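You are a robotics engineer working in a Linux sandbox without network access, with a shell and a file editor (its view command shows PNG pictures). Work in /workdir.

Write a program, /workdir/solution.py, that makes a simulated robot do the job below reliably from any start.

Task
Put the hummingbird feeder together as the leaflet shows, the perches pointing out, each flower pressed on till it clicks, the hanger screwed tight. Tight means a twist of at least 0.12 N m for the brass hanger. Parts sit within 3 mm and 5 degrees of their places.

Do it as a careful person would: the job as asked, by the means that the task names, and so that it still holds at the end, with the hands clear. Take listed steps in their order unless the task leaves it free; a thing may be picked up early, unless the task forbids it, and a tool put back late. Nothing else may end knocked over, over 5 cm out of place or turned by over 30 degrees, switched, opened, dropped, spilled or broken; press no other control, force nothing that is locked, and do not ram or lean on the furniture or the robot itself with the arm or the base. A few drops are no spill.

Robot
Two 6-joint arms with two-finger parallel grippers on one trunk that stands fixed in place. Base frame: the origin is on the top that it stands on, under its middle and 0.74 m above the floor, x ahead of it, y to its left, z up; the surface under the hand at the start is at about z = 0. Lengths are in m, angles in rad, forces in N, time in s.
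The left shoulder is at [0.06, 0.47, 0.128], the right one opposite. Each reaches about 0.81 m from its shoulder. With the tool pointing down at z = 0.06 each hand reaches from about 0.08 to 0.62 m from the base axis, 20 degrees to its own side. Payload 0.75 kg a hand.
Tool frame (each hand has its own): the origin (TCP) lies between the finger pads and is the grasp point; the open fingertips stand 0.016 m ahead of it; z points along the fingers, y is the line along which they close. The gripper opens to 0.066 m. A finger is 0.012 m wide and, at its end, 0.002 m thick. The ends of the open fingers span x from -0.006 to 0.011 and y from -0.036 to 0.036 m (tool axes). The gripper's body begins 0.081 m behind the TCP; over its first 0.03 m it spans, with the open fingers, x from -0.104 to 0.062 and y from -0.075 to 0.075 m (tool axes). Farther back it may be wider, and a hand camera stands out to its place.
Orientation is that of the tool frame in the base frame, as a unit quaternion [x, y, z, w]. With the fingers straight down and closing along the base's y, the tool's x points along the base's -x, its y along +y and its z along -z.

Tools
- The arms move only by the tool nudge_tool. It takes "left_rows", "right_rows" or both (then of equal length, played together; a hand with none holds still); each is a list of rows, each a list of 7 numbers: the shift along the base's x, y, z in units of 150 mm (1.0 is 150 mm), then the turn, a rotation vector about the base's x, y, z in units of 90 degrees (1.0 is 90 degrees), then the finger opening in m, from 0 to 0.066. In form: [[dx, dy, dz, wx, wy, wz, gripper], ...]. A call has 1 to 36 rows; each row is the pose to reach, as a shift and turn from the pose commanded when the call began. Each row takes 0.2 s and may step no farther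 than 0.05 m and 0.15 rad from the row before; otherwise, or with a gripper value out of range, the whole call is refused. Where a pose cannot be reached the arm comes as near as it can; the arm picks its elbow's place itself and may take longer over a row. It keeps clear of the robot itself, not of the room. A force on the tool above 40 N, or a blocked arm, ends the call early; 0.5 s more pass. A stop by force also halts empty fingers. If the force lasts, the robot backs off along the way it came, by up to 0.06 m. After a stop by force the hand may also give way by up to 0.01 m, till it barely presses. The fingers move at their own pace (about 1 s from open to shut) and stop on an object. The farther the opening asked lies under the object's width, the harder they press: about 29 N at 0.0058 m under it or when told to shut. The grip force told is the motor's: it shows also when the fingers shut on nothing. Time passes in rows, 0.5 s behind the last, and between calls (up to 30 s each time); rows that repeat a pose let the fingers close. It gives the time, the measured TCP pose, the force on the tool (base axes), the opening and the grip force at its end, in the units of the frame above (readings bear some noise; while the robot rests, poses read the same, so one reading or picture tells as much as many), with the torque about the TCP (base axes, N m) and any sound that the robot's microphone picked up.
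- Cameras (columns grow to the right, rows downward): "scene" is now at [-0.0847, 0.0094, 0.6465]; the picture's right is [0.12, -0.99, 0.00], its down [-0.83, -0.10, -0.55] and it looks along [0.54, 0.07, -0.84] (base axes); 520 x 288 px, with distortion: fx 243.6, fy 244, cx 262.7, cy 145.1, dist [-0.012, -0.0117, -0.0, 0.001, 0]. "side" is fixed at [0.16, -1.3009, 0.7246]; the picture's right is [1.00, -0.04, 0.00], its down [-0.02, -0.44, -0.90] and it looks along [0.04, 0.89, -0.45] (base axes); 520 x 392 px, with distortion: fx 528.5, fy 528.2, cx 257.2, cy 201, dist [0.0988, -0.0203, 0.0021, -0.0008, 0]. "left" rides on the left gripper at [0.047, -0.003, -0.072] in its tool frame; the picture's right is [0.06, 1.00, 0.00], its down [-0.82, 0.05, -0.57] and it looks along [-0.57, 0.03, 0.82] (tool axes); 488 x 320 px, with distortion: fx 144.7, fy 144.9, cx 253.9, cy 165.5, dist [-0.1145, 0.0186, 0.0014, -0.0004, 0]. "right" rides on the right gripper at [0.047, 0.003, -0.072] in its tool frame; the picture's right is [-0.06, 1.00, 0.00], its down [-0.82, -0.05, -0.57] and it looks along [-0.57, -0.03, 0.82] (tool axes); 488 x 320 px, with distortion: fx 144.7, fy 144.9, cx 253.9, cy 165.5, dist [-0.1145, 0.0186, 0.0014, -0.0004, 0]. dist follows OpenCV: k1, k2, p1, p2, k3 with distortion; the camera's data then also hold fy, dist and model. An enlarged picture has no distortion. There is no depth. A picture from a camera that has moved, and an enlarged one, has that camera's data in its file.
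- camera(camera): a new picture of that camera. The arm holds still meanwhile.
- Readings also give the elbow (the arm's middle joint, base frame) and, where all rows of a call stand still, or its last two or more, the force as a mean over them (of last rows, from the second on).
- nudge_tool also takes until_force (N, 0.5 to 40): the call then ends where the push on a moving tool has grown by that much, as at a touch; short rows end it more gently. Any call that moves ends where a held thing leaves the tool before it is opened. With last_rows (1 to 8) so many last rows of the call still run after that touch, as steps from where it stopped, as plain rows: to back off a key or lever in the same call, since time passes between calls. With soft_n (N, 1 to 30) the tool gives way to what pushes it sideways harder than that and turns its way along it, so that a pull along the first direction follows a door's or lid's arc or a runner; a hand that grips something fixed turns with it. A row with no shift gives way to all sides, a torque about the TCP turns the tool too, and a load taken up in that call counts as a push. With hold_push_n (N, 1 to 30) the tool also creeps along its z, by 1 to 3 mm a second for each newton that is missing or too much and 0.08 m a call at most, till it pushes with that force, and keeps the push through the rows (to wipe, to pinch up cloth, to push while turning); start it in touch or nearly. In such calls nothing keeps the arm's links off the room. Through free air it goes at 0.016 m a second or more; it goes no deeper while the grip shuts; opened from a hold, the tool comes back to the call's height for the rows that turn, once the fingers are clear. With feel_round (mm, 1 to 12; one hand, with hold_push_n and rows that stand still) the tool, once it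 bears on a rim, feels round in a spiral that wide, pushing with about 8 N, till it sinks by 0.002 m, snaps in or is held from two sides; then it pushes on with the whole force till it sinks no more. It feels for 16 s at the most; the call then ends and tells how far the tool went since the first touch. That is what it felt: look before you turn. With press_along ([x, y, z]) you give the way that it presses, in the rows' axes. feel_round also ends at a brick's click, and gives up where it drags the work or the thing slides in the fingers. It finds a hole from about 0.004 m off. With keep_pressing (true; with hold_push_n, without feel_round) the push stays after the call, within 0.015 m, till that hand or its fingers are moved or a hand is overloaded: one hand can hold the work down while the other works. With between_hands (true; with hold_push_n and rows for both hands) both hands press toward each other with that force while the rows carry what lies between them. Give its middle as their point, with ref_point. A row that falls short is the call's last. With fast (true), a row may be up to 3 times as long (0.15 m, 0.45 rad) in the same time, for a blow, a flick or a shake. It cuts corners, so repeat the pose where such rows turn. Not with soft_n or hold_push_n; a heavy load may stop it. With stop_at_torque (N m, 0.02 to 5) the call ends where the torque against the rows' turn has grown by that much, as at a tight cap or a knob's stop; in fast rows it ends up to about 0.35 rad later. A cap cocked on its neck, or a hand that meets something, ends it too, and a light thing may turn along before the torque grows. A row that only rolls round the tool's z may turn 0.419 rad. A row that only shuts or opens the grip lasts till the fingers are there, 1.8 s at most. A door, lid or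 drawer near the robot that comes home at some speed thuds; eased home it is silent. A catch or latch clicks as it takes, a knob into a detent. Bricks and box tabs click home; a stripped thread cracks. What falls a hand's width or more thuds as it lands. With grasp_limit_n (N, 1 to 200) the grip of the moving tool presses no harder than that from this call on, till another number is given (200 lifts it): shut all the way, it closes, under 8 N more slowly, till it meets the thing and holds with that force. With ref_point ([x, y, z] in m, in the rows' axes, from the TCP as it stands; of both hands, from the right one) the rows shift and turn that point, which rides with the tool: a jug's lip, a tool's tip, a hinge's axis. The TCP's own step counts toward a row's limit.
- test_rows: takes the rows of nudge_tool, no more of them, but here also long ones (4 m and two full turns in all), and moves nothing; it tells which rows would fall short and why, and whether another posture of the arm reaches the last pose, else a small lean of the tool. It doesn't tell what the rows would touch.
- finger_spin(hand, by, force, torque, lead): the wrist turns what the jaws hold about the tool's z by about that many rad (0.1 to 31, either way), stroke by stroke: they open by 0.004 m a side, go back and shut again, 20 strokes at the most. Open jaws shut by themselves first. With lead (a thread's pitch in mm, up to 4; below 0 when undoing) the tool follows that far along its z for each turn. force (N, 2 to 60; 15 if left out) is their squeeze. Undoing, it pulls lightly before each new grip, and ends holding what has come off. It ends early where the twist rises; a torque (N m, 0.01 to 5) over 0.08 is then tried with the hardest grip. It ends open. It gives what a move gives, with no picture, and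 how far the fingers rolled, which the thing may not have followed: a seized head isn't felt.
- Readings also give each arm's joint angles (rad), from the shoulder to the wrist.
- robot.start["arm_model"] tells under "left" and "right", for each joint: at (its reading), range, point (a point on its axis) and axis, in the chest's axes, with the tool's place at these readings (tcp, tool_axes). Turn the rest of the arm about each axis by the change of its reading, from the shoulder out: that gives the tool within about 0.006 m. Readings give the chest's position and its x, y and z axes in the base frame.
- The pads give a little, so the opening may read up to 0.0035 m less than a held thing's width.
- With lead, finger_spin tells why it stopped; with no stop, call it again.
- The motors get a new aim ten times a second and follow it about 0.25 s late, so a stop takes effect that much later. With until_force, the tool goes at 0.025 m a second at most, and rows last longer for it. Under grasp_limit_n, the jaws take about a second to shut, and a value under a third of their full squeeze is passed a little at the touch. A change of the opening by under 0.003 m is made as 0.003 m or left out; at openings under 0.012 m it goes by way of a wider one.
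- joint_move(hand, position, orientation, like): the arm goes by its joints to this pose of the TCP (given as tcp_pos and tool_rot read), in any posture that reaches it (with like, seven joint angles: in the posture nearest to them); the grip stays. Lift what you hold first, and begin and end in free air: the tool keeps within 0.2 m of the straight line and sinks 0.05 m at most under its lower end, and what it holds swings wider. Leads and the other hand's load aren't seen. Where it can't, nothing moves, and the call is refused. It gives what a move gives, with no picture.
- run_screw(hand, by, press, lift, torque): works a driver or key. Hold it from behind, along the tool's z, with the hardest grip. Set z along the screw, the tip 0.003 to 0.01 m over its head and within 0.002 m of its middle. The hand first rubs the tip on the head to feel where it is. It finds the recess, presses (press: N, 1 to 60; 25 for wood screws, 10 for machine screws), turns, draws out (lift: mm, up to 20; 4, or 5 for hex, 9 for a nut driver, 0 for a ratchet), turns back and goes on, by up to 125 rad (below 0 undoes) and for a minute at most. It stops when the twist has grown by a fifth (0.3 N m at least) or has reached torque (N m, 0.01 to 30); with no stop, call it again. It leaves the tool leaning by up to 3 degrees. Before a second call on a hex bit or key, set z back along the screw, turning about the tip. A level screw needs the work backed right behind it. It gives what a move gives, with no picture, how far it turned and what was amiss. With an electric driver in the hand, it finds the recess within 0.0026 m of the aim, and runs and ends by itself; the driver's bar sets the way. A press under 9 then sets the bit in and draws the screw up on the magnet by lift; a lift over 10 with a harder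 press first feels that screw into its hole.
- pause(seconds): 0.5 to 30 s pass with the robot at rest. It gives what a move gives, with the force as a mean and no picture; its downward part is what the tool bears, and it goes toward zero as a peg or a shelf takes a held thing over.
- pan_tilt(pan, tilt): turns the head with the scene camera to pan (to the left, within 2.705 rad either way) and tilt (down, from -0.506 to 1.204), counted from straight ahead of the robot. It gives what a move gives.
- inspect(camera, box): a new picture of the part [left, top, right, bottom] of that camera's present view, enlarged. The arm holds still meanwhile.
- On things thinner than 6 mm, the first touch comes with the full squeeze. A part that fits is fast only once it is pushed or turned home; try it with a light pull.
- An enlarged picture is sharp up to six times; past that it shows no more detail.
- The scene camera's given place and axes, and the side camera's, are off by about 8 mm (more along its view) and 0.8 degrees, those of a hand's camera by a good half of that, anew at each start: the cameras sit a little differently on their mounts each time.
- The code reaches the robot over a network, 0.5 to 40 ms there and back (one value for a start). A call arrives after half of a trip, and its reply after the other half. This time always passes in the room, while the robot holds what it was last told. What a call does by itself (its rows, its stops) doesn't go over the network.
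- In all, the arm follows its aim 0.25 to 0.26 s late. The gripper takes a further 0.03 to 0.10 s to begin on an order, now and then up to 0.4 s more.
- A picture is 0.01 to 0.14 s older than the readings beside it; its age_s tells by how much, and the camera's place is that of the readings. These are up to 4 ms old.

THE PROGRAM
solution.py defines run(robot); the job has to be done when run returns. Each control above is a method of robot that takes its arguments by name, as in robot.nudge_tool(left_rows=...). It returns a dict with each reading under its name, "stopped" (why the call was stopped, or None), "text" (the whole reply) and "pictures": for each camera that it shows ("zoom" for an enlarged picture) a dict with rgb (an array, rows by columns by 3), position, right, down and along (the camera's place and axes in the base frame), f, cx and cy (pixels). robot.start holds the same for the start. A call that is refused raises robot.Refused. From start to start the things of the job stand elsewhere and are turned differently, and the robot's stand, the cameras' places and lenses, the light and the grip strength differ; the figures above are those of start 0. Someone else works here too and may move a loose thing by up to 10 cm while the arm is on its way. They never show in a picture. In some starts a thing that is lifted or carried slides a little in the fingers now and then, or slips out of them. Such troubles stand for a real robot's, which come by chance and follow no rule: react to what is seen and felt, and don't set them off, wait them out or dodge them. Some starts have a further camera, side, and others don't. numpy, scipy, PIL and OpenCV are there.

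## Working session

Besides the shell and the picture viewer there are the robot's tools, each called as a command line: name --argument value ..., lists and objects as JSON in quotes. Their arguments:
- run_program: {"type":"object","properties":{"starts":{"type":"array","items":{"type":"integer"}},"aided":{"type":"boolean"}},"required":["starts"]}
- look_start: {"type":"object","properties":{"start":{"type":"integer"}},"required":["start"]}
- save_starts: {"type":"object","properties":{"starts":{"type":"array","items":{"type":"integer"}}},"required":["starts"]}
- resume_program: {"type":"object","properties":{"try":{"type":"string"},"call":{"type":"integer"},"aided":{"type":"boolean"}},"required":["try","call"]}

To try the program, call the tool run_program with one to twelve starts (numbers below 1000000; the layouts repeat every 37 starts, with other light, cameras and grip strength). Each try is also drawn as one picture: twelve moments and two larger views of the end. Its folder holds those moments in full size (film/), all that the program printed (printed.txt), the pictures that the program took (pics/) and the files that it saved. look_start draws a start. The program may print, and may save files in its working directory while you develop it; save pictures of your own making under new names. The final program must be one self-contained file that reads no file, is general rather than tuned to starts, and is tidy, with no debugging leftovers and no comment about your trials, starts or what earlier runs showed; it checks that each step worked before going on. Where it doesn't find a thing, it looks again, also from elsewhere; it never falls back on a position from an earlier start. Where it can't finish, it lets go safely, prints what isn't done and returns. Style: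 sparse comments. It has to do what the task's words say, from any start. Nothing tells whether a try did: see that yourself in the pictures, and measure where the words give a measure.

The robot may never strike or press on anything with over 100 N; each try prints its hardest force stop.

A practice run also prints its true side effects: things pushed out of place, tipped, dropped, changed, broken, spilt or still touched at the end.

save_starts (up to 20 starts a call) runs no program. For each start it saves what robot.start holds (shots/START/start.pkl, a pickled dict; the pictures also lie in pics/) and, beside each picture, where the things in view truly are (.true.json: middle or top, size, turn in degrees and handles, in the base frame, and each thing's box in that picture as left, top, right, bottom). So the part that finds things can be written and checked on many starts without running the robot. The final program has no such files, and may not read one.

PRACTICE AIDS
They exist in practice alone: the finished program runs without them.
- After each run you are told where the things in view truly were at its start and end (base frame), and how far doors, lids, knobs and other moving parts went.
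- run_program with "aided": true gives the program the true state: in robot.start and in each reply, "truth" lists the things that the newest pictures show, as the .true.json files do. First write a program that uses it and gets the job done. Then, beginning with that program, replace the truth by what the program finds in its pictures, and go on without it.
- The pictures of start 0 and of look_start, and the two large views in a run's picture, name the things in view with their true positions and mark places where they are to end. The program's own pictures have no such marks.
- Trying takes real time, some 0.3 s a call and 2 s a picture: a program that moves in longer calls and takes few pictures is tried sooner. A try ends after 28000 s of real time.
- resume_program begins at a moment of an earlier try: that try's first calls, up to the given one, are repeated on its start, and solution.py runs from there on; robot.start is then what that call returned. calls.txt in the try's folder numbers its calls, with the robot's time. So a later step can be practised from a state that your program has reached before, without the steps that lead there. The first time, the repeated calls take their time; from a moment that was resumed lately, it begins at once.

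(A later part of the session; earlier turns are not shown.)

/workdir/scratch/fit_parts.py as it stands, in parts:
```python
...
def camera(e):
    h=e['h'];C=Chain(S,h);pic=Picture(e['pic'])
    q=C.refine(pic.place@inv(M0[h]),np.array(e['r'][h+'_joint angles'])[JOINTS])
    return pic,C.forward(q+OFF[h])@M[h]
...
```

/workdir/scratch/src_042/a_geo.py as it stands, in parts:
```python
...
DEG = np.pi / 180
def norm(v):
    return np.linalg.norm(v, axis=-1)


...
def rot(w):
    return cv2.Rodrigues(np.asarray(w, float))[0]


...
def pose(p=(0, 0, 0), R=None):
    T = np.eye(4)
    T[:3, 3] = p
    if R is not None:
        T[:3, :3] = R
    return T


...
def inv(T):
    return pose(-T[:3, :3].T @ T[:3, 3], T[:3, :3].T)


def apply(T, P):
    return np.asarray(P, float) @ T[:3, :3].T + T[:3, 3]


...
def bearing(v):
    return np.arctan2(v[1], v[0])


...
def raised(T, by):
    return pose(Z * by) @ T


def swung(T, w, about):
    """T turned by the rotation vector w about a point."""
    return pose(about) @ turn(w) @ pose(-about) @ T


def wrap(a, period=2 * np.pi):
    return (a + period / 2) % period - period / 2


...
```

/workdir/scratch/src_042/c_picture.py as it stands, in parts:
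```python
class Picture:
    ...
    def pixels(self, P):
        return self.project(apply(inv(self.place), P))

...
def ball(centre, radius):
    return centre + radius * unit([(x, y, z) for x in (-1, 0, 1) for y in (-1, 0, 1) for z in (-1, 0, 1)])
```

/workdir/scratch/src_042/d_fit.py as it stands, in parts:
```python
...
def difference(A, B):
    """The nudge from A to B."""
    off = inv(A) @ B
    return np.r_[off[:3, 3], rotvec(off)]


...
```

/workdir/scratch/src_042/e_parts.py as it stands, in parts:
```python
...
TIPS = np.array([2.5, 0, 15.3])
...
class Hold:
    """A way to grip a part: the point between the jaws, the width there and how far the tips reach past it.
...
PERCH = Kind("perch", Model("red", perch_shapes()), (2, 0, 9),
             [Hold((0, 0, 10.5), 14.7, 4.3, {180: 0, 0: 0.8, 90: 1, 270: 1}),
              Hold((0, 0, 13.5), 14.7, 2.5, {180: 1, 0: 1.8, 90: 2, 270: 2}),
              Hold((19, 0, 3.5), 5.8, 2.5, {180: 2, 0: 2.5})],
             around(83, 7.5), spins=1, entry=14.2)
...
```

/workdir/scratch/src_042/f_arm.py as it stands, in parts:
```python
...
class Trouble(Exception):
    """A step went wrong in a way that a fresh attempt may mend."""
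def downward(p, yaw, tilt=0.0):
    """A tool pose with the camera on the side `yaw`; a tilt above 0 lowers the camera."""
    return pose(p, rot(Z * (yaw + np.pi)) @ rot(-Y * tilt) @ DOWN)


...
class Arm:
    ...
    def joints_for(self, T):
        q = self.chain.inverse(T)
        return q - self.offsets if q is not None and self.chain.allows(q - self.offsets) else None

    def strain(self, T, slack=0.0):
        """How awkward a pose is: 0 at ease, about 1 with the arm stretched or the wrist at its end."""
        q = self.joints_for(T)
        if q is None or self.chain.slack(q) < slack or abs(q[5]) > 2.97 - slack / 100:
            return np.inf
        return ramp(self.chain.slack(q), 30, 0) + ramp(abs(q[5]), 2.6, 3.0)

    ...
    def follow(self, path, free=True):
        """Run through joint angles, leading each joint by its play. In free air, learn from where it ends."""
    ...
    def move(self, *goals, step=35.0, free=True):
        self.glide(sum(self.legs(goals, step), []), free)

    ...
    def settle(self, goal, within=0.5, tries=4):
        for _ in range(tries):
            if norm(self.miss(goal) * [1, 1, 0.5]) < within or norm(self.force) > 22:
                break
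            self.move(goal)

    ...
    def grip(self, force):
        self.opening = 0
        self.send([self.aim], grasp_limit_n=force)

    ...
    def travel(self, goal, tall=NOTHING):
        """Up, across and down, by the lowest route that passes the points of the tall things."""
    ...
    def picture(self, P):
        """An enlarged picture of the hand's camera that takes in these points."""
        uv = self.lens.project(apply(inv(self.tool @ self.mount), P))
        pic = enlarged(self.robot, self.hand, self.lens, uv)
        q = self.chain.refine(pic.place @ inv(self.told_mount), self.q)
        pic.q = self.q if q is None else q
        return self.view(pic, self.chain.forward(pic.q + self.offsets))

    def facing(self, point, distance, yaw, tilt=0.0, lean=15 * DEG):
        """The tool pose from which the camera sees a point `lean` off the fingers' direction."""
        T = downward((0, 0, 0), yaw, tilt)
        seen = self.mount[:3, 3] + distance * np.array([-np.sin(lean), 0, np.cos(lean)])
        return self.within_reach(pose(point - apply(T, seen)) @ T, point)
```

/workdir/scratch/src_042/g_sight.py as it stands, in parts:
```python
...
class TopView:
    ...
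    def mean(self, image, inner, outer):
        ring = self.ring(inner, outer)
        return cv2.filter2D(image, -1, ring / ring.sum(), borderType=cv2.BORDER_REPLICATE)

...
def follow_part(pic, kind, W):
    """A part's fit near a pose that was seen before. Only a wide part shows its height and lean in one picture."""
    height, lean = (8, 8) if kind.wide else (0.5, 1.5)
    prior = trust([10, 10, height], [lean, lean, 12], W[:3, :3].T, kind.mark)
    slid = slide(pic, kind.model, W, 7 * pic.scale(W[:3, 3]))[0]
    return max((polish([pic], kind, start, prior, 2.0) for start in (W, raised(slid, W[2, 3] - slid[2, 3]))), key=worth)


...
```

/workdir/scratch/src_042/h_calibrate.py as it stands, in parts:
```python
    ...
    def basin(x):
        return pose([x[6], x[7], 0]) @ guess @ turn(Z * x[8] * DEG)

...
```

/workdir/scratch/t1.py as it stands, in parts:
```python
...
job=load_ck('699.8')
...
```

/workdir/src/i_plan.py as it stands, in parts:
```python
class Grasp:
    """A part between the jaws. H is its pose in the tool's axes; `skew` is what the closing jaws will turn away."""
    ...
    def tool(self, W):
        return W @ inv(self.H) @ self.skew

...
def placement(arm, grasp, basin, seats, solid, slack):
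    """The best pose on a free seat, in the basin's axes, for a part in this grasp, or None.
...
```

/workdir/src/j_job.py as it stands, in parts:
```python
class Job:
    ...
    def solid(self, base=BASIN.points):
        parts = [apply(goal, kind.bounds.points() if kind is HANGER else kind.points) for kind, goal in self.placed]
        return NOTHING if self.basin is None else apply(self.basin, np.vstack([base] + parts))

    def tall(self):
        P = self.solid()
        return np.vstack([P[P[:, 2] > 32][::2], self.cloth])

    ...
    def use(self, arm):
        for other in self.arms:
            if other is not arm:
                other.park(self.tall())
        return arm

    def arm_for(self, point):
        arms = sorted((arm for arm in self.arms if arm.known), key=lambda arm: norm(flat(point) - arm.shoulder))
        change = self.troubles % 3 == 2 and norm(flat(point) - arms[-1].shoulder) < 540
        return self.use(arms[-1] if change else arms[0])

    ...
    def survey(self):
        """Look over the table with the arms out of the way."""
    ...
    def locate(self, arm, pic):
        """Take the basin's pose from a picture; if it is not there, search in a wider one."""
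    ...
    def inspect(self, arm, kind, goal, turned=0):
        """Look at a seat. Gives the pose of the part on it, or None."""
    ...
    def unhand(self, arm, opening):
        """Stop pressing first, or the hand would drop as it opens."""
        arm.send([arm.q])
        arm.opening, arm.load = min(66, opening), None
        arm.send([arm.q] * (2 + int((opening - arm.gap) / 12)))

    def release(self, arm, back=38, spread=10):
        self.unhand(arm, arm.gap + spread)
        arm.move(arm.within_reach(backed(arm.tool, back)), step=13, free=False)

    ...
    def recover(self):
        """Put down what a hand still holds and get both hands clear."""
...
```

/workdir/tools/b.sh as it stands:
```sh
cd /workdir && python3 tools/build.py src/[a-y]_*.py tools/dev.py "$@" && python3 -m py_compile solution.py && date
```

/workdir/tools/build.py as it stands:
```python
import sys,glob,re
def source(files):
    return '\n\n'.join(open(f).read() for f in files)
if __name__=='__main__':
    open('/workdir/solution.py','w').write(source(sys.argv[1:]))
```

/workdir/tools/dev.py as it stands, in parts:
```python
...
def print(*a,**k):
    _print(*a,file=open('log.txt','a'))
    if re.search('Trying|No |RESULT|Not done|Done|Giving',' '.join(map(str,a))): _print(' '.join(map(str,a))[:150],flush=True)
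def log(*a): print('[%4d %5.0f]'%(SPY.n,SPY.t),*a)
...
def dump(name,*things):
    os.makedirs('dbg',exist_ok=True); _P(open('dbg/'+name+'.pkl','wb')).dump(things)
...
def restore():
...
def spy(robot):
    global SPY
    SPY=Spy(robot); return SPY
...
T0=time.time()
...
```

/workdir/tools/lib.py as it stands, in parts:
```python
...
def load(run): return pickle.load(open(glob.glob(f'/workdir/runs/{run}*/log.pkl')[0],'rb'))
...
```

resume_program --try "042_start23" --call 238 --aided true

```text
start 23: the program ran to its end; ended at 353 s after 126 calls; force stops 0; side effects: none; picture: runs/044_start23/film.png
truly, at the start (base frame, m): nectar basin middle [0.237, 0.012, 0.047], turned -10.0 degrees; feeder perch middle [0.157, 0.197, 0.015], turned -137.0 degrees; feeder perch middle [0.211, 0.354, 0.018], turned 107.0 degrees; feeder perch middle [0.268, 0.193, 0.018], turned 90.0 degrees; feeder perch middle [0.265, 0.285, 0.018], turned -77.0 degrees; basin gasket middle [0.391, 0.214, 0.015], turned -90.0 degrees; feeder cover middle [0.399, -0.351, 0.026], turned 108.0 degrees; bee guard middle [0.269, -0.156, 0.023], turned 128.0 degrees; bee guard middle [0.341, -0.13, 0.013], turned -128.0 degrees; bee guard middle [0.265, -0.275, 0.024], turned -90.0 degrees; bee guard middle [0.265, -0.325, 0.024], turned -90.0 degrees; ant moat middle [0.355, 0.332, 0.023], turned -90.0 degrees; feeder flower middle [0.206, -0.211, 0.021], turned -126.0 degrees; feeder flower middle [0.142, -0.181, 0.011], turned 103.0 degrees; feeder flower middle [0.234, -0.377, 0.011], turned 165.0 degrees; feeder flower middle [0.103, -0.299, 0.011], turned -46.0 degrees
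truly, at the end (base frame, m): nectar basin middle [0.173, 0.014, 0.047], turned 5.0 degrees; feeder perch middle [0.111, -0.06, 0.016], turned -130.0 degrees; feeder perch middle [0.234, 0.089, 0.016], turned 50.0 degrees; feeder perch middle [0.247, -0.047, 0.016], turned -40.0 degrees; feeder perch middle [0.099, 0.076, 0.016], turned 140.0 degrees; basin gasket middle [0.391, 0.214, 0.015], turned -90.0 degrees; feeder cover middle [0.399, -0.351, 0.026], turned 108.0 degrees; bee guard middle [0.269, -0.156, 0.023], turned 128.0 degrees; bee guard middle [0.341, -0.13, 0.013], turned -128.0 degrees; bee guard middle [0.265, -0.275, 0.024], turned -90.0 degrees; bee guard middle [0.265, -0.325, 0.024], turned -90.0 degrees; ant moat middle [0.355, 0.332, 0.023], turned -90.0 degrees; feeder flower middle [0.206, -0.211, 0.021], turned -126.0 degrees; feeder flower middle [0.142, -0.181, 0.011], turned 103.0 degrees; feeder flower middle [0.234, -0.377, 0.011], turned 165.0 degrees; feeder flower middle [0.103, -0.299, 0.011], turned -46.0 degrees
RESULT done
```

```bash
cd /workdir && cut -c1-120 runs/044_start23/log.txt | tail -56
```

```text
[ 247   297]   grasp left <lambda> width 16 pitch 0 tilt 0 side 101 skew [0. 0. 0.] tests 0
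[ 249   299]   feeder #4 score 0.98/0.77 share 0.65 [ 0.3  0.1  0.4 -0.1 -0.   0.1]
[ 255   306]   picked gap 15.0 force 33.2
lifted -0.85 0.50 [1] [(-2, 1), (-1, 3), (0, 6), (1, 5)]
tap -1.45 1.05 [1] [(-2, 1), (-1, 3), (0, 6), (1, 4)]
tap -1.21 0.95 [0] [(-2, 1), (-1, 3), (0, 6), (1, 4)]
tap -1.45 1.06 [1] [(-2, 1), (-1, 3), (0, 6), (1, 4)]
a 0.00 -1.55 0.93 [1] [(-2, 0), (-1, 3), (0, 6), (1, 4)]
a -0.50 -0.62 0.52 [0] [(-2, 1), (-1, 3), (0, 5), (1, 5)]
a -1.00 -0.30 0.76 [1] [(-2, 2), (-1, 3), (0, 5), (1, 4)]
a -1.50 0.27 0.57 [1] [(-2, 2), (-1, 3), (0, 5), (1, 5)]
a -2.00 1.41 0.74 [2] [(-2, 3), (-1, 4), (0, 4), (1, 5)]
a -2.50 1.65 0.41 [3] [(-2, 4), (-1, 4), (0, 3), (1, 5)]
a -3.00 1.97 0.65 [3] [(-2, 4), (-1, 4), (0, 3), (1, 5)]
a -2.85 1.97 0.65 [3] [(-2, 4), (-1, 4), (0, 3), (1, 5)]
a -2.70 1.99 0.43 [3] [(-2, 4), (-1, 4), (0, 3), (1, 6)]
a -2.55 1.64 0.41 [3] [(-2, 4), (-1, 4), (0, 3), (1, 5)]
a -2.40 1.76 0.41 [3] [(-2, 4), (-1, 4), (0, 3), (1, 5)]
a -2.25 1.76 0.41 [3] [(-2, 4), (-1, 4), (0, 3), (1, 5)]
a -2.10 1.19 0.50 [2] [(-2, 4), (-1, 3), (0, 4), (1, 5)]
a -1.95 1.19 0.50 [2] [(-2, 4), (-1, 3), (0, 4), (1, 5)]
a -1.80 1.08 0.49 [2] [(-2, 3), (-1, 3), (0, 4), (1, 5)]
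a -1.65 1.08 0.49 [2] [(-2, 3), (-1, 3), (0, 4), (1, 5)]
a -1.50 0.50 0.69 [1] [(-2, 3), (-1, 3), (0, 5), (1, 5)]
a -1.35 0.51 0.34 [1] [(-2, 3), (-1, 3), (0, 5), (1, 5)]
a -1.20 0.28 0.56 [1] [(-2, 3), (-1, 3), (0, 5), (1, 5)]
a -1.05 0.18 0.33 [1] [(-2, 3), (-1, 3), (0, 5), (1, 5)]
a -0.90 0.17 0.44 [1] [(-2, 3), (-1, 3), (0, 5), (1, 5)]
a -0.75 -0.05 0.32 [1] [(-2, 2), (-1, 3), (0, 5), (1, 5)]
a -0.60 -0.30 0.76 [1] [(-2, 2), (-1, 3), (0, 6), (1, 5)]
a -0.45 -0.52 0.64 [0] [(-2, 2), (-1, 3), (0, 6), (1, 5)]
a -0.30 -0.75 0.62 [0] [(-2, 2), (-1, 3), (0, 6), (1, 5)]
a -0.15 -0.51 0.52 [0] [(-2, 2), (-1, 3), (0, 6), (1, 5)]
a -0.00 -0.61 0.28 [1] [(-2, 2), (-1, 3), (0, 6), (1, 5)]
a 0.15 -1.19 0.48 [0] [(-2, 1), (-1, 3), (0, 7), (1, 5)]
a 0.30 -1.19 0.48 [0] [(-2, 1), (-1, 3), (0, 7), (1, 5)]
a 0.45 -1.19 0.48 [0] [(-2, 1), (-1, 3), (0, 7), (1, 5)]
a 0.60 -1.41 0.36 [1] [(-2, 1), (-1, 3), (0, 7), (1, 5)]
a 0.75 -1.67 0.80 [1] [(-2, 1), (-1, 3), (0, 7), (1, 5)]
a 0.90 -1.74 0.33 [1] [(-2, 1), (-1, 3), (0, 7), (1, 5)]
a 1.05 -1.88 0.56 [1] [(-2, 1), (-1, 3), (0, 7), (1, 5)]
a 1.20 -2.22 0.54 [1] [(-2, 0), (-1, 3), (0, 8), (1, 5)]
a 1.35 -2.33 0.53 [1] [(-2, 0), (-1, 3), (0, 8), (1, 5)]
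a 1.50 -2.21 0.54 [1] [(-2, 0), (-1, 3), (0, 8), (1, 5)]
a 1.65 -2.44 0.42 [2] [(-2, 0), (-1, 3), (0, 8), (1, 5)]
a 1.80 -2.55 0.41 [2] [(-2, 0), (-1, 3), (0, 8), (1, 5)]
a 1.95 -3.02 0.62 [2] [(-2, 0), (-1, 4), (0, 8), (1, 5)]
a 2.10 -2.79 0.51 [2] [(-2, 0), (-1, 3), (0, 8), (1, 5)]
a 2.25 -3.26 0.84 [2] [(-2, 1), (-1, 4), (0, 9), (1, 5)]
a 2.40 -3.26 0.83 [2] [(-2, 0), (-1, 4), (0, 9), (1, 5)]
a 2.55 -3.34 0.48 [2] [(-2, 1), (-1, 4), (0, 9), (1, 6)]
a 2.70 -3.47 0.58 [3] [(-2, 1), (-1, 4), (0, 9), (1, 6)]
a 2.85 -3.69 0.36 [3] [(-2, 1), (-1, 4), (0, 9), (1, 6)]
a 3.00 -3.69 0.47 [3] [(-2, 1), (-1, 4), (0, 9), (1, 6)]
[ 364   353]   set down [177.2  12.2  -0.3] tilt 1@-77 yaw -39
RESULT done
```

```bash
cd /workdir
cat tools/sub.py; python3 - <<'E'
import pickle
D=pickle.load(open('/workdir/runs/043_start23/data.pkl','rb'))
for d in D:
    if d[0].startswith('creep') and d[2]>540 or d[0]=='basin': print(d[0],round(d[2]),[(t['yaw'],t['tilt']) for t in d[4] if 'perch' in t['name']])
E
grep -n "def swung" -A5 src/a_geo.py; grep -n "def raised" -A3 src/a_geo.py; grep -n "def twist" -A4 src/a_geo.py
```

```text
def sub(p,a,b):
    p='/workdir/'+p if '/' in p else __import__('glob').glob('/workdir/src/'+p+'_*.py')[0]
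    s=open(p).read(); assert s.count(a)==1,(p,a,s.count(a)); open(p,'w').write(s.replace(a,b))
def swap(p,name,new,indent='    '):
    import re,glob
    p=glob.glob('/workdir/src/'+p+'_*.py')[0]; s=open(p).read()
    if indent: m=re.search(r'    def %s\(self.*?(?=\n    def |\n    # |\n    @|\n\n\S|\Z)'%name,s,re.S)
    else: m=re.search(r'^def %s\(.*?(?=\n\n\S|\Z)'%name,s,re.S|re.M)
    assert m,name
    open(p,'w').write(s[:m.start()]+new.lstrip('\n')+s[m.end():])
basin 291 [(-129.0, 2), (51.0, 4), (-39.0, 5), (141.0, 1)]
basin 291 [(-129.0, 2), (51.0, 4), (-39.0, 5), (141.0, 1)]
creep0 548 [(-129.0, 2), (51.0, 3), (-39.0, 5), (142.0, 1)]
creep1 571 [(-129.0, 4), (51.0, 5), (-38.0, 2), (141.0, 2)]
creep1 581 [(-129.0, 4), (51.0, 5), (-38.0, 2), (141.0, 2)]
creep1 612 [(-129.0, 4), (51.0, 5), (-38.0, 2), (141.0, 2)]
creep1 642 [(-129.0, 4), (51.0, 5), (-38.0, 2), (141.0, 2)]
creep1 673 [(-129.0, 4), (51.0, 5), (-38.0, 2), (141.0, 2)]
creep1 703 [(-129.0, 4), (51.0, 5), (-38.0, 2), (141.0, 2)]
creep1 734 [(-129.0, 4), (51.0, 5), (-38.0, 2), (141.0, 2)]
creep1 764 [(-129.0, 4), (51.0, 5), (-38.0, 2), (141.0, 2)]
79:def swung(T, w, about):
80-    """T turned by the rotation vector w about a point."""
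81-    return pose(about) @ turn(w) @ pose(-about) @ T
82-
83-
84-def wrap(a, period=2 * np.pi):
75:def raised(T, by):
76-    return pose(Z * by) @ T
77-
78-
```

```bash
cd /workdir && cat > scratch/droop3.py <<'E'
def run(robot):
    robot=spy(robot); job,name=restore()
    job.survey()
    kind,goal=job.placed[-1]
    arm=job.arm_for(job.basin[:3,3])
    job.placed.pop(); job.inspect(arm,kind,goal); job.placed.append((kind,goal))
    rows=[]
    def look(tag):
        T=robot.camera(camera='side').get('truth')
        B=arm.tool@H
        ps=sorted((round(((t['yaw']-bearing(B[:,0])/DEG+45)%360)//90),t['tilt']) for t in T if 'perch' in t['name'])
        rows.append((tag,B[2,0]/DEG,B[2,1]/DEG,[t['tilt'] for t in T if 'nectar' in t['name']],ps)); print(*rows[-1])
        pickle.dump(rows,open('rows.pkl','wb'))
    p=apply(job.basin,[0,0,86+8])
    G=downward(p,bearing((job.basin@goal)[:,0]))@pose(-TIPS)
    G=min((G,swung(G,Z*np.pi,p)),key=lambda G:arm.strain(G))
    arm.opening=40
    arm.travel(raised(G,90),job.tall()); arm.settle(raised(G,20),0.6); arm.move(G,step=5,free=False)
    H=inv(arm.tool)@job.basin; look('before')
    arm.grip(200); H=inv(arm.tool)@job.basin; look('gripped')
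    arm.move(raised(arm.tool,20),step=3,free=False); T0=arm.tool; look('lifted')
    B=T0@H
    for s in np.linspace(0,1,90):
        r=0.3+2.0*s; a=s*6*np.pi
        arm.move(swung(T0,(B[:3,0]*np.cos(a)+B[:3,1]*np.sin(a))*r*DEG,T0[:3,3])); look('s')
    arm.move(T0); arm.move(raised(T0,-22),step=2,free=False); job.release(arm,90); look('down')
    print('RESULT done')
E
sh tools/b.sh scratch/droop3.py
```

```text
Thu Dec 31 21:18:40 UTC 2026
```

resume_program --try "042_start23" --call 897 --aided true

```text
start 23: the program ran to its end; ended at 1147 s after 205 calls; force stops 0; side effects: none; picture: runs/045_start23/film.png
truly, at the start (base frame, m): nectar basin middle [0.237, 0.012, 0.047], turned -10.0 degrees; feeder perch middle [0.157, 0.197, 0.015], turned -137.0 degrees; feeder perch middle [0.211, 0.354, 0.018], turned 107.0 degrees; feeder perch middle [0.268, 0.193, 0.018], turned 90.0 degrees; feeder perch middle [0.265, 0.285, 0.018], turned -77.0 degrees; basin gasket middle [0.391, 0.214, 0.015], turned -90.0 degrees; feeder cover middle [0.399, -0.351, 0.026], turned 108.0 degrees; bee guard middle [0.269, -0.156, 0.023], turned 128.0 degrees; bee guard middle [0.341, -0.13, 0.013], turned -128.0 degrees; bee guard middle [0.265, -0.275, 0.024], turned -90.0 degrees; bee guard middle [0.265, -0.325, 0.024], turned -90.0 degrees; ant moat middle [0.355, 0.332, 0.023], turned -90.0 degrees; feeder flower middle [0.206, -0.211, 0.021], turned -126.0 degrees; feeder flower middle [0.142, -0.181, 0.011], turned 103.0 degrees; feeder flower middle [0.234, -0.377, 0.011], turned 165.0 degrees; feeder flower middle [0.103, -0.299, 0.011], turned -46.0 degrees
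truly, at the end (base frame, m): nectar basin middle [0.175, 0.013, 0.047], turned 5.0 degrees; feeder perch middle [0.113, -0.061, 0.016], turned -130.0 degrees; feeder perch middle [0.236, 0.088, 0.016], turned 50.0 degrees; feeder perch middle [0.249, -0.048, 0.016], turned -40.0 degrees; feeder perch middle [0.1, 0.074, 0.016], turned 140.0 degrees; basin gasket middle [0.174, 0.013, 0.027], turned 156.0 degrees; feeder cover middle [0.175, 0.013, 0.043], turned 95.0 degrees; bee guard middle [0.204, 0.049, 0.042], turned 122.0 degrees; bee guard middle [0.139, 0.042, 0.042], turned -104.0 degrees; bee guard middle [0.21, -0.016, 0.042], turned -150.0 degrees; bee guard middle [0.146, -0.022, 0.042], turned 7.0 degrees; ant moat middle [0.175, 0.013, 0.073], turned -91.0 degrees; feeder flower middle [0.146, -0.022, 0.048], turned 30.0 degrees; feeder flower middle [0.21, -0.016, 0.048], turned 96.0 degrees; feeder flower middle [0.139, 0.043, 0.048], turned -130.0 degrees; feeder flower middle [0.204, 0.049, 0.048], turned -78.0 degrees
RESULT done
```

```bash
cd /workdir && head -12 runs/045_start23/log.txt | cut -c1-150; tail -4 runs/045_start23/log.txt| cut -c1-150; cat > scratch/t16.py <<'E'
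import pickle,numpy as np,sys
R=[r for r in pickle.load(open(sys.argv[1],'rb')) if r[0]=='s']
b=np.array([r[1:3] for r in R]); tb=np.array([r[3][0] for r in R]); tp=np.array([[dict(r[4])[k] for k in range(4)] for r in R])
from scipy.optimize import least_squares
from scipy.special import ndtr
def ll(pred,obs,s=0.12): return np.log(np.maximum(ndtr((obs+0.5-pred)/s)-ndtr((obs-0.5-pred)/s),1e-4))
def model(x):
    a=(b-x[:2])*x[10]; out=[np.hypot(*a.T)]
    for k in range(4):
        d=np.array([np.cos(k*np.pi/2),np.sin(k*np.pi/2)]); n=np.array([-d[1],d[0]])
        out.append(np.hypot(x[2+k]-a@d,x[6+k]-a@n))
    return np.array(out).T
from scipy.optimize import minimize
obs=np.c_[tb,tp]
x=least_squares(lambda x:(model(x)-obs).ravel(),np.r_[b.mean(0),[5]*4,[0]*4,1]).x; print(x.round(2))
x=minimize(lambda x:-ll(model(x),obs).sum(),x,method='Powell').x; print(x.round(2),(np.abs(model(x)-obs)>0.6).sum(0))
E
python3 scratch/t16.py runs/045_start23/rows.pkl
```

```text
restore /workdir/scratch/ck/1055.1_0.264_0.5644_0.1988.pkl 0.00024494897427829084
[ 904  1057]   feeder #1 score 0.92/0.82 share 1.00 [174.4  15.8  -2.1] tilt 1@-45 yaw -39
[ 904  1057] survey #2
[ 906  1062]   feeder #3 score 0.95/0.91 share 1.00 [-0.9  0.  -0.2 -0.2  0.1  0. ]
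[ 906  1062]   follow hanger #4 score 0.62/0.68 share 1.00 [ 1.2 -1.   0.1 -3.8 -0.7 -6.7]
[ 906  1062]   follow hanger #5 score 0.70/0.61 share 1.00 [ 0.6 -0.7  0.1  1.7  1.4 -4.7]
[ 906  1062]   follow hanger #6 score 0.81/0.75 share 1.00 [ 0.2 -1.1  0.1  0.5 -0.  31.9]
[ 906  1062]   follow hanger #7 score 0.81/0.70 share 1.00 [-0.4 -1.1  0.1  0.3 -0.3  2.5]
[ 906  1062]   follow hanger #8 score 0.78/0.79 share 1.00 [ -1.2  -1.    0.2  -0.    1.1 -23.2]
[ 906  1062]   follow hanger #9 score 0.75/0.65 share 1.00 [ -0.8   0.2  -0.2   3.1  -2.2 -19.5]
before -0.22097009754369198 0.12501019396859908 [0] [(0, 5), (1, 5), (2, 5), (3, 5)]
gripped -0.22097012449978437 0.12501021877310653 [0] [(0, 5), (1, 5), (2, 5), (3, 5)]
s -0.6149177733692275 2.9343965031081476 [3] [(0, 6), (1, 2), (2, 6), (3, 8)]
s -1.0981679299445926 2.913758781708445 [3] [(0, 7), (1, 2), (2, 5), (3, 8)]
down -0.47539406579378396 0.3186613432264755 [0] [(0, 5), (1, 5), (2, 5), (3, 5)]
RESULT done
[-0.36  0.04  5.16  5.2   5.16  5.06  0.18  0.17 -0.08 -0.11  1.  ]
[-0.38  0.08  5.16  5.17  5.11  5.12  0.09  0.09 -0.04 -0.16  1.01] [0 0 0 0 0]
```

```bash
cd /workdir
cat > scratch/lev.py <<'E'
def tilts(job,tag):
    T=SPY.inspect(camera='scene',box=[int(v) for v in np.r_[job.eye.pixels(ball(job.basin[:3,3],130)).min(0),job.eye.pixels(ball(job.basin[:3,3],130)).max(0)].clip(0,[520,288,520,288])]).get('truth')
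    b=[t for t in T if 'nectar' in t['name']]
    ps=sorted((round(((t['yaw']-bearing(job.basin[:,0])/DEG+45)%360)//90),t['tilt'],round(wrap(t['yaw']-b[0]['yaw']-45,90)) if b else '?') for t in T if 'perch' in t['name'])
    print('RESULT',tag,' '.join('%d:%d/%s'%p for p in ps),b and (b[0]['centre'][:2],b[0]['yaw']))
DROOP=swung(pose([-0.6,0,0]),Y*5.1*DEG,np.array([7,0,0]))
def seats(job): return sorted([g for k,g in job.placed if k is PERCH],key=lambda g:round(bearing(g[:3,3])/DEG/90)%4)
def approach(job,goal,holds,opening):
    seat=min(PERCH.seats,key=lambda s:norm(s[:3,3]-goal[:3,3]))
    for arm in sorted(job.arms,key=lambda arm:norm(apply(job.basin,seat[:3,3])-arm.shoulder)):
        arm.opening=opening
        for hold,side,pitch in holds:
            g=Grasp(PERCH,hold,inv(downward(hold.point,side*DEG,pitch*DEG)@pose(-hold.pads)))
            job.use(arm)
            if placement(arm,g,job.basin,[seat],job.solid(),9) is not None: break
        else: continue
        break
    else: raise Trouble('no way')
    W=job.basin@seat@DROOP; T=job.basin@seat@inv(g.H)
    arm.opening=max(opening,24)
    arm.travel(raised(T,45),job.tall())
    pic=arm.picture(ball(apply(W,[8,0,8]),38))
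    fit=follow_part(pic,PERCH,W)
    d=difference(job.basin@seat,fit.W)
    log('perch',arm.hand,side,pitch,'seen',d[:3],d[3:]/DEG)
    level=pose(fit.W[:3,3]-Z*0.6,rot(Z*bearing(fit.W[:,0])))
    T=level@inv(g.H); arm.opening=opening
    arm.move(raised(T,20),step=20); arm.settle(raised(T,12),0.5,4)
    arm.move(T,step=3,free=False)
    return arm,level,T
def track(arm,L,tag): log('   ',tag,apply(inv(L),apply(arm.tool,TIPS)),difference(T_[0],arm.tool)[3:]/DEG,'F',arm.force,'gap %.1f'%arm.gap)
T_=[None]
def v_socket(job,goal):
    h=PERCH.holds[0]
    arm,L,T=approach(job,goal,[(h,180,p) for p in (0,-6,-12,-18,-24)]+[(h,0,p) for p in (24,30,36)],22); T_[0]=T
    arm.settle(T,0.5,2); track(arm,L,'at'); tilts(job,'  at')
    arm.grip(5); track(arm,L,'gripped'); tilts(job,'  gripped')
    V=swung(arm.tool,-L[:3,1]*8*DEG,apply(L,[-1,0,14]))
    arm.move(V,step=0.4,free=False) if 0 else arm.follow([arm.joints_for(swung(arm.tool,-L[:3,1]*a*DEG,apply(L,[-1,0,14]))) for a in np.linspace(0.5,8,10)],free=False)
    track(arm,L,'swung'); tilts(job,'  swung')
    arm.move(raised(arm.tool,-1.5),step=0.4,free=False); track(arm,L,'down')
    job.unhand(arm,22); tilts(job,'  open')
    arm.move(raised(arm.tool,40),step=5,free=False)
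def v_hook(job,goal):
    h=Hold((19,0,1),9,2.5)
    arm,L,T=approach(job,goal,[(h,180,p) for p in (6,0,-6,-12)]+[(h,0,p) for p in (12,18,24)],12); T_[0]=T
    track(arm,L,'at'); tilts(job,'  at')
    out=L[:3,0]
    V=pose(out*1.5)@T
    arm.move(V,step=0.5,free=False); arm.settle(V,0.4,1); track(arm,L,'near'); tilts(job,'  near')
    for k in range(1,5):
        arm.move(pose(out*1.2*k+Z*0.8*k)@V,step=0.4,free=False); track(arm,L,'pull'); tilts(job,'  pull %d'%k)
    arm.move(pose(-out*5)@arm.tool,step=0.6,free=False)
    arm.move(raised(arm.tool,40),step=5,free=False)
def run(robot):
    robot=spy(robot); job,name=restore()
    job.survey()
    kind,goal=job.placed[-1]
    arm=job.arm_for(job.basin[:3,3])
    point=apply(job.basin,40*Z); arm.travel(arm.facing(point,260,bearing(arm.shoulder-point)),job.tall()); job.locate(arm,arm.picture(ball(point,125)))
    tilts(job,'start')
    for n,goal in enumerate(seats(job)):
        try: VARIANT(job,goal)
        except Trouble as e: print('RESULT',e); job.recover()
        tilts(job,'after %d'%n)
    job.use(None); tilts(job,'end')
E
(cat scratch/lev.py; echo "VARIANT=v_socket") > scratch/exp.py; sh tools/b.sh scratch/exp.py
```

```text
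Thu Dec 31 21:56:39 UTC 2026
```

resume_program --try "042_start23" --call 897 --aided true

```text
start 23: the program ran to its end; ended at 1159 s after 108 calls; force stops 0; side effects: none; picture: runs/046_start23/film.png
truly, at the start (base frame, m): nectar basin middle [0.237, 0.012, 0.047], turned -10.0 degrees; feeder perch middle [0.157, 0.197, 0.015], turned -137.0 degrees; feeder perch middle [0.211, 0.354, 0.018], turned 107.0 degrees; feeder perch middle [0.268, 0.193, 0.018], turned 90.0 degrees; feeder perch middle [0.265, 0.285, 0.018], turned -77.0 degrees; basin gasket middle [0.391, 0.214, 0.015], turned -90.0 degrees; feeder cover middle [0.399, -0.351, 0.026], turned 108.0 degrees; bee guard middle [0.269, -0.156, 0.023], turned 128.0 degrees; bee guard middle [0.341, -0.13, 0.013], turned -128.0 degrees; bee guard middle [0.265, -0.275, 0.024], turned -90.0 degrees; bee guard middle [0.265, -0.325, 0.024], turned -90.0 degrees; ant moat middle [0.355, 0.332, 0.023], turned -90.0 degrees; feeder flower middle [0.206, -0.211, 0.021], turned -126.0 degrees; feeder flower middle [0.142, -0.181, 0.011], turned 103.0 degrees; feeder flower middle [0.234, -0.377, 0.011], turned 165.0 degrees; feeder flower middle [0.103, -0.299, 0.011], turned -46.0 degrees
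truly, at the end (base frame, m): nectar basin middle [0.174, 0.011, 0.047], turned 6.0 degrees; feeder perch middle [0.113, -0.064, 0.016], turned -130.0 degrees; feeder perch middle [0.235, 0.086, 0.016], turned 51.0 degrees; feeder perch middle [0.249, -0.05, 0.016], turned -39.0 degrees; feeder perch middle [0.1, 0.072, 0.016], turned 140.0 degrees; feeder cover middle [0.174, 0.011, 0.043], turned 95.0 degrees; bee guard middle [0.203, 0.046, 0.042], turned 122.0 degrees; bee guard middle [0.139, 0.04, 0.042], turned -103.0 degrees; bee guard middle [0.21, -0.018, 0.042], turned -150.0 degrees; bee guard middle [0.146, -0.025, 0.042], turned 7.0 degrees; ant moat middle [0.174, 0.01, 0.073], turned -91.0 degrees; feeder flower middle [0.145, -0.025, 0.048], turned 30.0 degrees; feeder flower middle [0.21, -0.018, 0.048], turned 96.0 degrees; feeder flower middle [0.139, 0.04, 0.048], turned -130.0 degrees; feeder flower middle [0.203, 0.047, 0.048], turned -78.0 degrees; brass hanger middle [0.174, 0.011, 0.124], turned 103.0 degrees
RESULT start 0:5/0 1:5/0 2:5/0 3:5/0 ([0.174, 0.01], 6.0)
RESULT   at 0:5/0 1:5/0 2:5/0 3:5/0 ([0.174, 0.01], 6.0)
RESULT   gripped 0:5/0 1:5/0 2:5/0 3:5/0 ([0.174, 0.011], 6.0)
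RESULT   swung 0:3/0 1:5/0 2:5/0 3:5/0 ([0.174, 0.011], 6.0)
RESULT   open 0:0/0 1:5/0 2:5/0 3:5/0 ([0.174, 0.011], 6.0)
RESULT after 0 0:0/0 1:5/0 2:5/0 3:5/0 ([0.174, 0.011], 6.0)
RESULT   at 0:0/0 1:5/0 2:5/0 3:5/0 ([0.174, 0.011], 6.0)
RESULT   gripped 0:0/0 1:4/0 2:5/0 3:5/0 ([0.174, 0.011], 6.0)
RESULT   swung 0:0/0 1:0/0 2:5/0 3:5/0 ([0.174, 0.011], 6.0)
RESULT   open 0:0/0 1:1/0 2:5/0 3:5/0 ([0.174, 0.011], 6.0)
RESULT after 1 0:0/0 1:1/0 2:5/0 3:5/0 ([0.174, 0.011], 6.0)
RESULT   at 0:0/0 1:1/0 2:5/0 3:5/0 ([0.174, 0.011], 6.0)
RESULT   gripped 0:0/0 1:1/0 2:5/0 3:5/0 ([0.174, 0.011], 6.0)
RESULT   swung 0:1/0 1:1/0 2:3/0 3:5/0 ([0.174, 0.01], 6.0)
RESULT   open 0:1/0 1:1/0 2:3/-1 3:5/0 ([0.175, 0.01], 6.0)
RESULT after 2 0:1/0 1:1/0 2:3/-1 3:5/0 ([0.175, 0.01], 6.0)
RESULT   at 0:1/0 1:1/0 2:3/-1 3:5/0 ([0.175, 0.01], 6.0)
RESULT   gripped 0:1/0 1:1/0 2:3/-1 3:4/0 ([0.174, 0.01], 6.0)
RESULT   swung 0:1/0 1:1/0 2:3/-1 3:3/0 ([0.174, 0.01], 6.0)
RESULT   open 0:1/0 1:1/0 2:4/-1 3:2/-1 ([0.174, 0.011], 6.0)
RESULT after 3 0:1/0 1:2/0 2:4/-1 3:2/-1 ([0.174, 0.011], 6.0)
RESULT end 0:1/0 1:2/0 2:4/-1 3:2/-1 ([0.174, 0.011], 6.0)
```

```bash
cd /workdir && cut -c1-170 $(ls -d runs/* | tail -1)/log.txt
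```

```text
restore /workdir/scratch/ck/1055.1_0.264_0.5644_0.1988.pkl 0.00024494897427829084
[ 900  1057]    HANGER [0.174, 0.01, 0.124] [0.085, 0.163] 103.0 0
[ 901  1057]    HANGER [0.174, 0.01, 0.124] [0.085, 0.163] 103.0 0
[ 902  1057]    HANGER [0.174, 0.01, 0.124] [0.085, 0.163] 103.0 0
[ 903  1057]    HANGER [0.174, 0.01, 0.124] [0.085, 0.163] 103.0 0
[ 904  1057]    HANGER [0.174, 0.01, 0.124] [0.085, 0.163] 103.0 0
[ 904  1057]   feeder #1 score 0.92/0.84 share 1.00 [174.4  15.8  -2.1] tilt 1@-45 yaw -39
[ 904  1057] survey #2
[ 906  1062]    HANGER [0.174, 0.01, 0.124] [0.085, 0.163] 103.0 0
[ 906  1062]   feeder #3 score 0.95/0.85 share 0.84 [-0.1 -0.1 -0.1  0.1 -0.1  0. ]
[ 907  1062]    HANGER [0.174, 0.01, 0.124] [0.085, 0.163] 103.0 0
RESULT start 0:5/0 1:5/0 2:5/0 3:5/0 ([0.174, 0.01], 6.0)
[ 910  1070]    HANGER [0.174, 0.01, 0.124] [0.085, 0.163] 103.0 0
[ 910  1070]   follow perch #4 score 0.77/0.50 share 0.80 [-6.5  2.9  2.  -0.1  4.5  0.2]
[ 910  1070] perch right 180 -6 seen [-6.9  2.9  3.2] [-0.1  9.6  0.2]
[ 917  1076]     at [-0.4  0.1  6.1] [ 0.3 -0.  -0. ] F [-1.6 -1.7  1.4] gap 21.3
[ 918  1076]    HANGER [0.174, 0.01, 0.124] [0.085, 0.163] 103.0 0
RESULT   at 0:5/0 1:5/0 2:5/0 3:5/0 ([0.174, 0.01], 6.0)
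[ 919  1078]     gripped [ 0.  -0.   4.8] [ 0.1  0.1 -0. ] F [0.8 2.4 4.1] gap 14.6
[ 920  1078]    HANGER [0.174, 0.011, 0.124] [0.085, 0.163] 103.0 0
RESULT   gripped 0:5/0 1:5/0 2:5/0 3:5/0 ([0.174, 0.011], 6.0)
[ 921  1081]     swung [ 0.1 -0.1  6.1] [ 0.1 -7.6  0. ] F [-2.7 -6.6 -0.3] gap 14.6
[ 922  1081]    HANGER [0.174, 0.011, 0.124] [0.085, 0.163] 103.0 0
RESULT   swung 0:3/0 1:5/0 2:5/0 3:5/0 ([0.174, 0.011], 6.0)
[ 923  1082]     down [0.2 0.  4.6] [ 0.2 -7.7  0. ] F [-0.2 -1.2  3.5] gap 14.6
[ 926  1084]    HANGER [0.174, 0.011, 0.124] [0.085, 0.163] 103.0 0
RESULT   open 0:0/0 1:5/0 2:5/0 3:5/0 ([0.174, 0.011], 6.0)
[ 928  1086]    HANGER [0.174, 0.011, 0.124] [0.085, 0.163] 103.0 0
RESULT after 0 0:0/0 1:5/0 2:5/0 3:5/0 ([0.174, 0.011], 6.0)
[ 931  1095]    HANGER [0.174, 0.011, 0.124] [0.085, 0.163] 103.0 0
[ 931  1095]   follow perch #5 score 0.78/0.77 share 0.83 [ 1.6  2.1  1.5 -0.1 -0.1  0.6]
[ 931  1095] perch left 180 -6 seen [1.1 2.1 2. ] [-0.   5.   0.6]
[ 938  1101]     at [-0.5 -0.   6.2] [ 0.1 -0.  -0.2] F [ 0.9 -0.5  1.9] gap 20.9
[ 939  1101]    HANGER [0.174, 0.011, 0.124] [0.085, 0.163] 103.0 0
RESULT   at 0:0/0 1:5/0 2:5/0 3:5/0 ([0.174, 0.011], 6.0)
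[ 940  1102]     gripped [-0.5  0.3  4.9] [ 0.  -0.1  0.1] F [ 0.6 -0.4  3.2] gap 14.8
[ 941  1102]    HANGER [0.174, 0.011, 0.124] [0.085, 0.163] 103.0 0
RESULT   gripped 0:0/0 1:4/0 2:5/0 3:5/0 ([0.174, 0.011], 6.0)
[ 942  1105]     swung [1.  0.  4.8] [ 0.1 -7.9 -0.1] F [-1.6  5.7  1.1] gap 14.8
[ 943  1105]    HANGER [0.174, 0.011, 0.124] [0.085, 0.163] 103.0 0
RESULT   swung 0:0/0 1:0/0 2:5/0 3:5/0 ([0.174, 0.011], 6.0)
[ 944  1106]     down [ 1.1 -0.   4.8] [ 0.1 -8.  -0.2] F [0.5 1.7 5.2] gap 14.8
[ 947  1108]    HANGER [0.174, 0.011, 0.124] [0.085, 0.163] 103.0 0
RESULT   open 0:0/0 1:1/0 2:5/0 3:5/0 ([0.174, 0.011], 6.0)
[ 949  1110]    HANGER [0.174, 0.011, 0.124] [0.085, 0.163] 103.0 0
RESULT after 1 0:0/0 1:1/0 2:5/0 3:5/0 ([0.174, 0.011], 6.0)
[ 957  1116]    HANGER [0.174, 0.011, 0.124] [0.085, 0.163] 103.0 0
[ 957  1116]   follow perch #6 score 0.99/0.91 share 1.00 [ 0.1 -0.4  1.8 -0.3  0.1  0.4]
[ 957  1116] perch left 0 24 seen [-0.3 -0.4  2.4] [-0.3  5.2  0.5]
[ 963  1122]     at [-1.3  0.1  7.3] [0.  0.  0.2] F [-0.9 -4.5 -1.5] gap 20.9
[ 964  1122]    HANGER [0.174, 0.011, 0.124] [0.085, 0.163] 103.0 0
RESULT   at 0:0/0 1:1/0 2:5/0 3:5/0 ([0.174, 0.011], 6.0)
[ 965  1124]     gripped [-1.9 -0.4  8. ] [ 0.1 -0.  -0.1] F [ 0.  -4.7 -0.1] gap 14.6
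[ 966  1124]    HANGER [0.174, 0.011, 0.124] [0.085, 0.163] 103.0 0
RESULT   gripped 0:0/0 1:1/0 2:5/0 3:5/0 ([0.174, 0.011], 6.0)
[ 967  1126]     swung [-1.8  0.4  9.9] [0.1 7.4 0.2] F [-0.7  6.   0.7] gap 14.6
[ 968  1126]    HANGER [0.174, 0.01, 0.125] [0.086, 0.164] 104.0 0
RESULT   swung 0:1/0 1:1/0 2:3/0 3:5/0 ([0.174, 0.01], 6.0)
[ 969  1128]     down [-2.6  0.5  9.7] [ 0.1  7.1 -0. ] F [-2.8  1.2  3.4] gap 14.6
[ 972  1129]    HANGER [0.175, 0.01, 0.124] [0.085, 0.163] 103.0 0
RESULT   open 0:1/0 1:1/0 2:3/-1 3:5/0 ([0.175, 0.01], 6.0)
[ 974  1132]    HANGER [0.175, 0.01, 0.124] [0.085, 0.163] 103.0 0
RESULT after 2 0:1/0 1:1/0 2:3/-1 3:5/0 ([0.175, 0.01], 6.0)
[ 984  1139]    HANGER [0.175, 0.01, 0.124] [0.085, 0.163] 103.0 0
[ 984  1139]   follow perch #7 score 0.96/0.81 share 1.00 [-0.3 -6.3  2.2  0.1 -0.2  0.9]
[ 984  1139] perch right 0 24 seen [-0.7 -6.3  2.9] [0.2 4.9 0.9]
[ 991  1146]     at [-2.1 -0.1  6.3] [ 0.1 -0.1  0.1] F [-0.5  4.4 -2.6] gap 20.7
[ 992  1146]    HANGER [0.175, 0.01, 0.124] [0.085, 0.163] 103.0 0
RESULT   at 0:1/0 1:1/0 2:3/-1 3:5/0 ([0.175, 0.01], 6.0)
[ 993  1147]     gripped [-2.  -0.5  7.1] [-0.2 -0.2 -0. ] F [ 0.6  4.2 -0.3] gap 14.8
[ 994  1147]    HANGER [0.174, 0.01, 0.124] [0.085, 0.163] 103.0 0
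RESULT   gripped 0:1/0 1:1/0 2:3/-1 3:4/0 ([0.174, 0.01], 6.0)
[ 995  1150]     swung [-1.9  0.3  6.7] [-0.5  7.6  0.2] F [-0.5 -6.3 -0.4] gap 14.8
[ 996  1150]    HANGER [0.174, 0.01, 0.124] [0.085, 0.163] 103.0 0
RESULT   swung 0:1/0 1:1/0 2:3/-1 3:3/0 ([0.174, 0.01], 6.0)
[ 997  1151]     down [-3.  -1.1  6.2] [-0.8  7.4  0.4] F [-0.5  0.   5.2] gap 14.8
[1000  1153]    HANGER [0.174, 0.011, 0.124] [0.085, 0.163] 103.0 0
RESULT   open 0:1/0 1:1/0 2:4/-1 3:2/-1 ([0.174, 0.011], 6.0)
[1002  1155]    HANGER [0.174, 0.011, 0.124] [0.085, 0.163] 103.0 0
RESULT after 3 0:1/0 1:2/0 2:4/-1 3:2/-1 ([0.174, 0.011], 6.0)
[1005  1159]    HANGER [0.174, 0.011, 0.124] [0.085, 0.163] 103.0 0
RESULT end 0:1/0 1:2/0 2:4/-1 3:2/-1 ([0.174, 0.011], 6.0)
```

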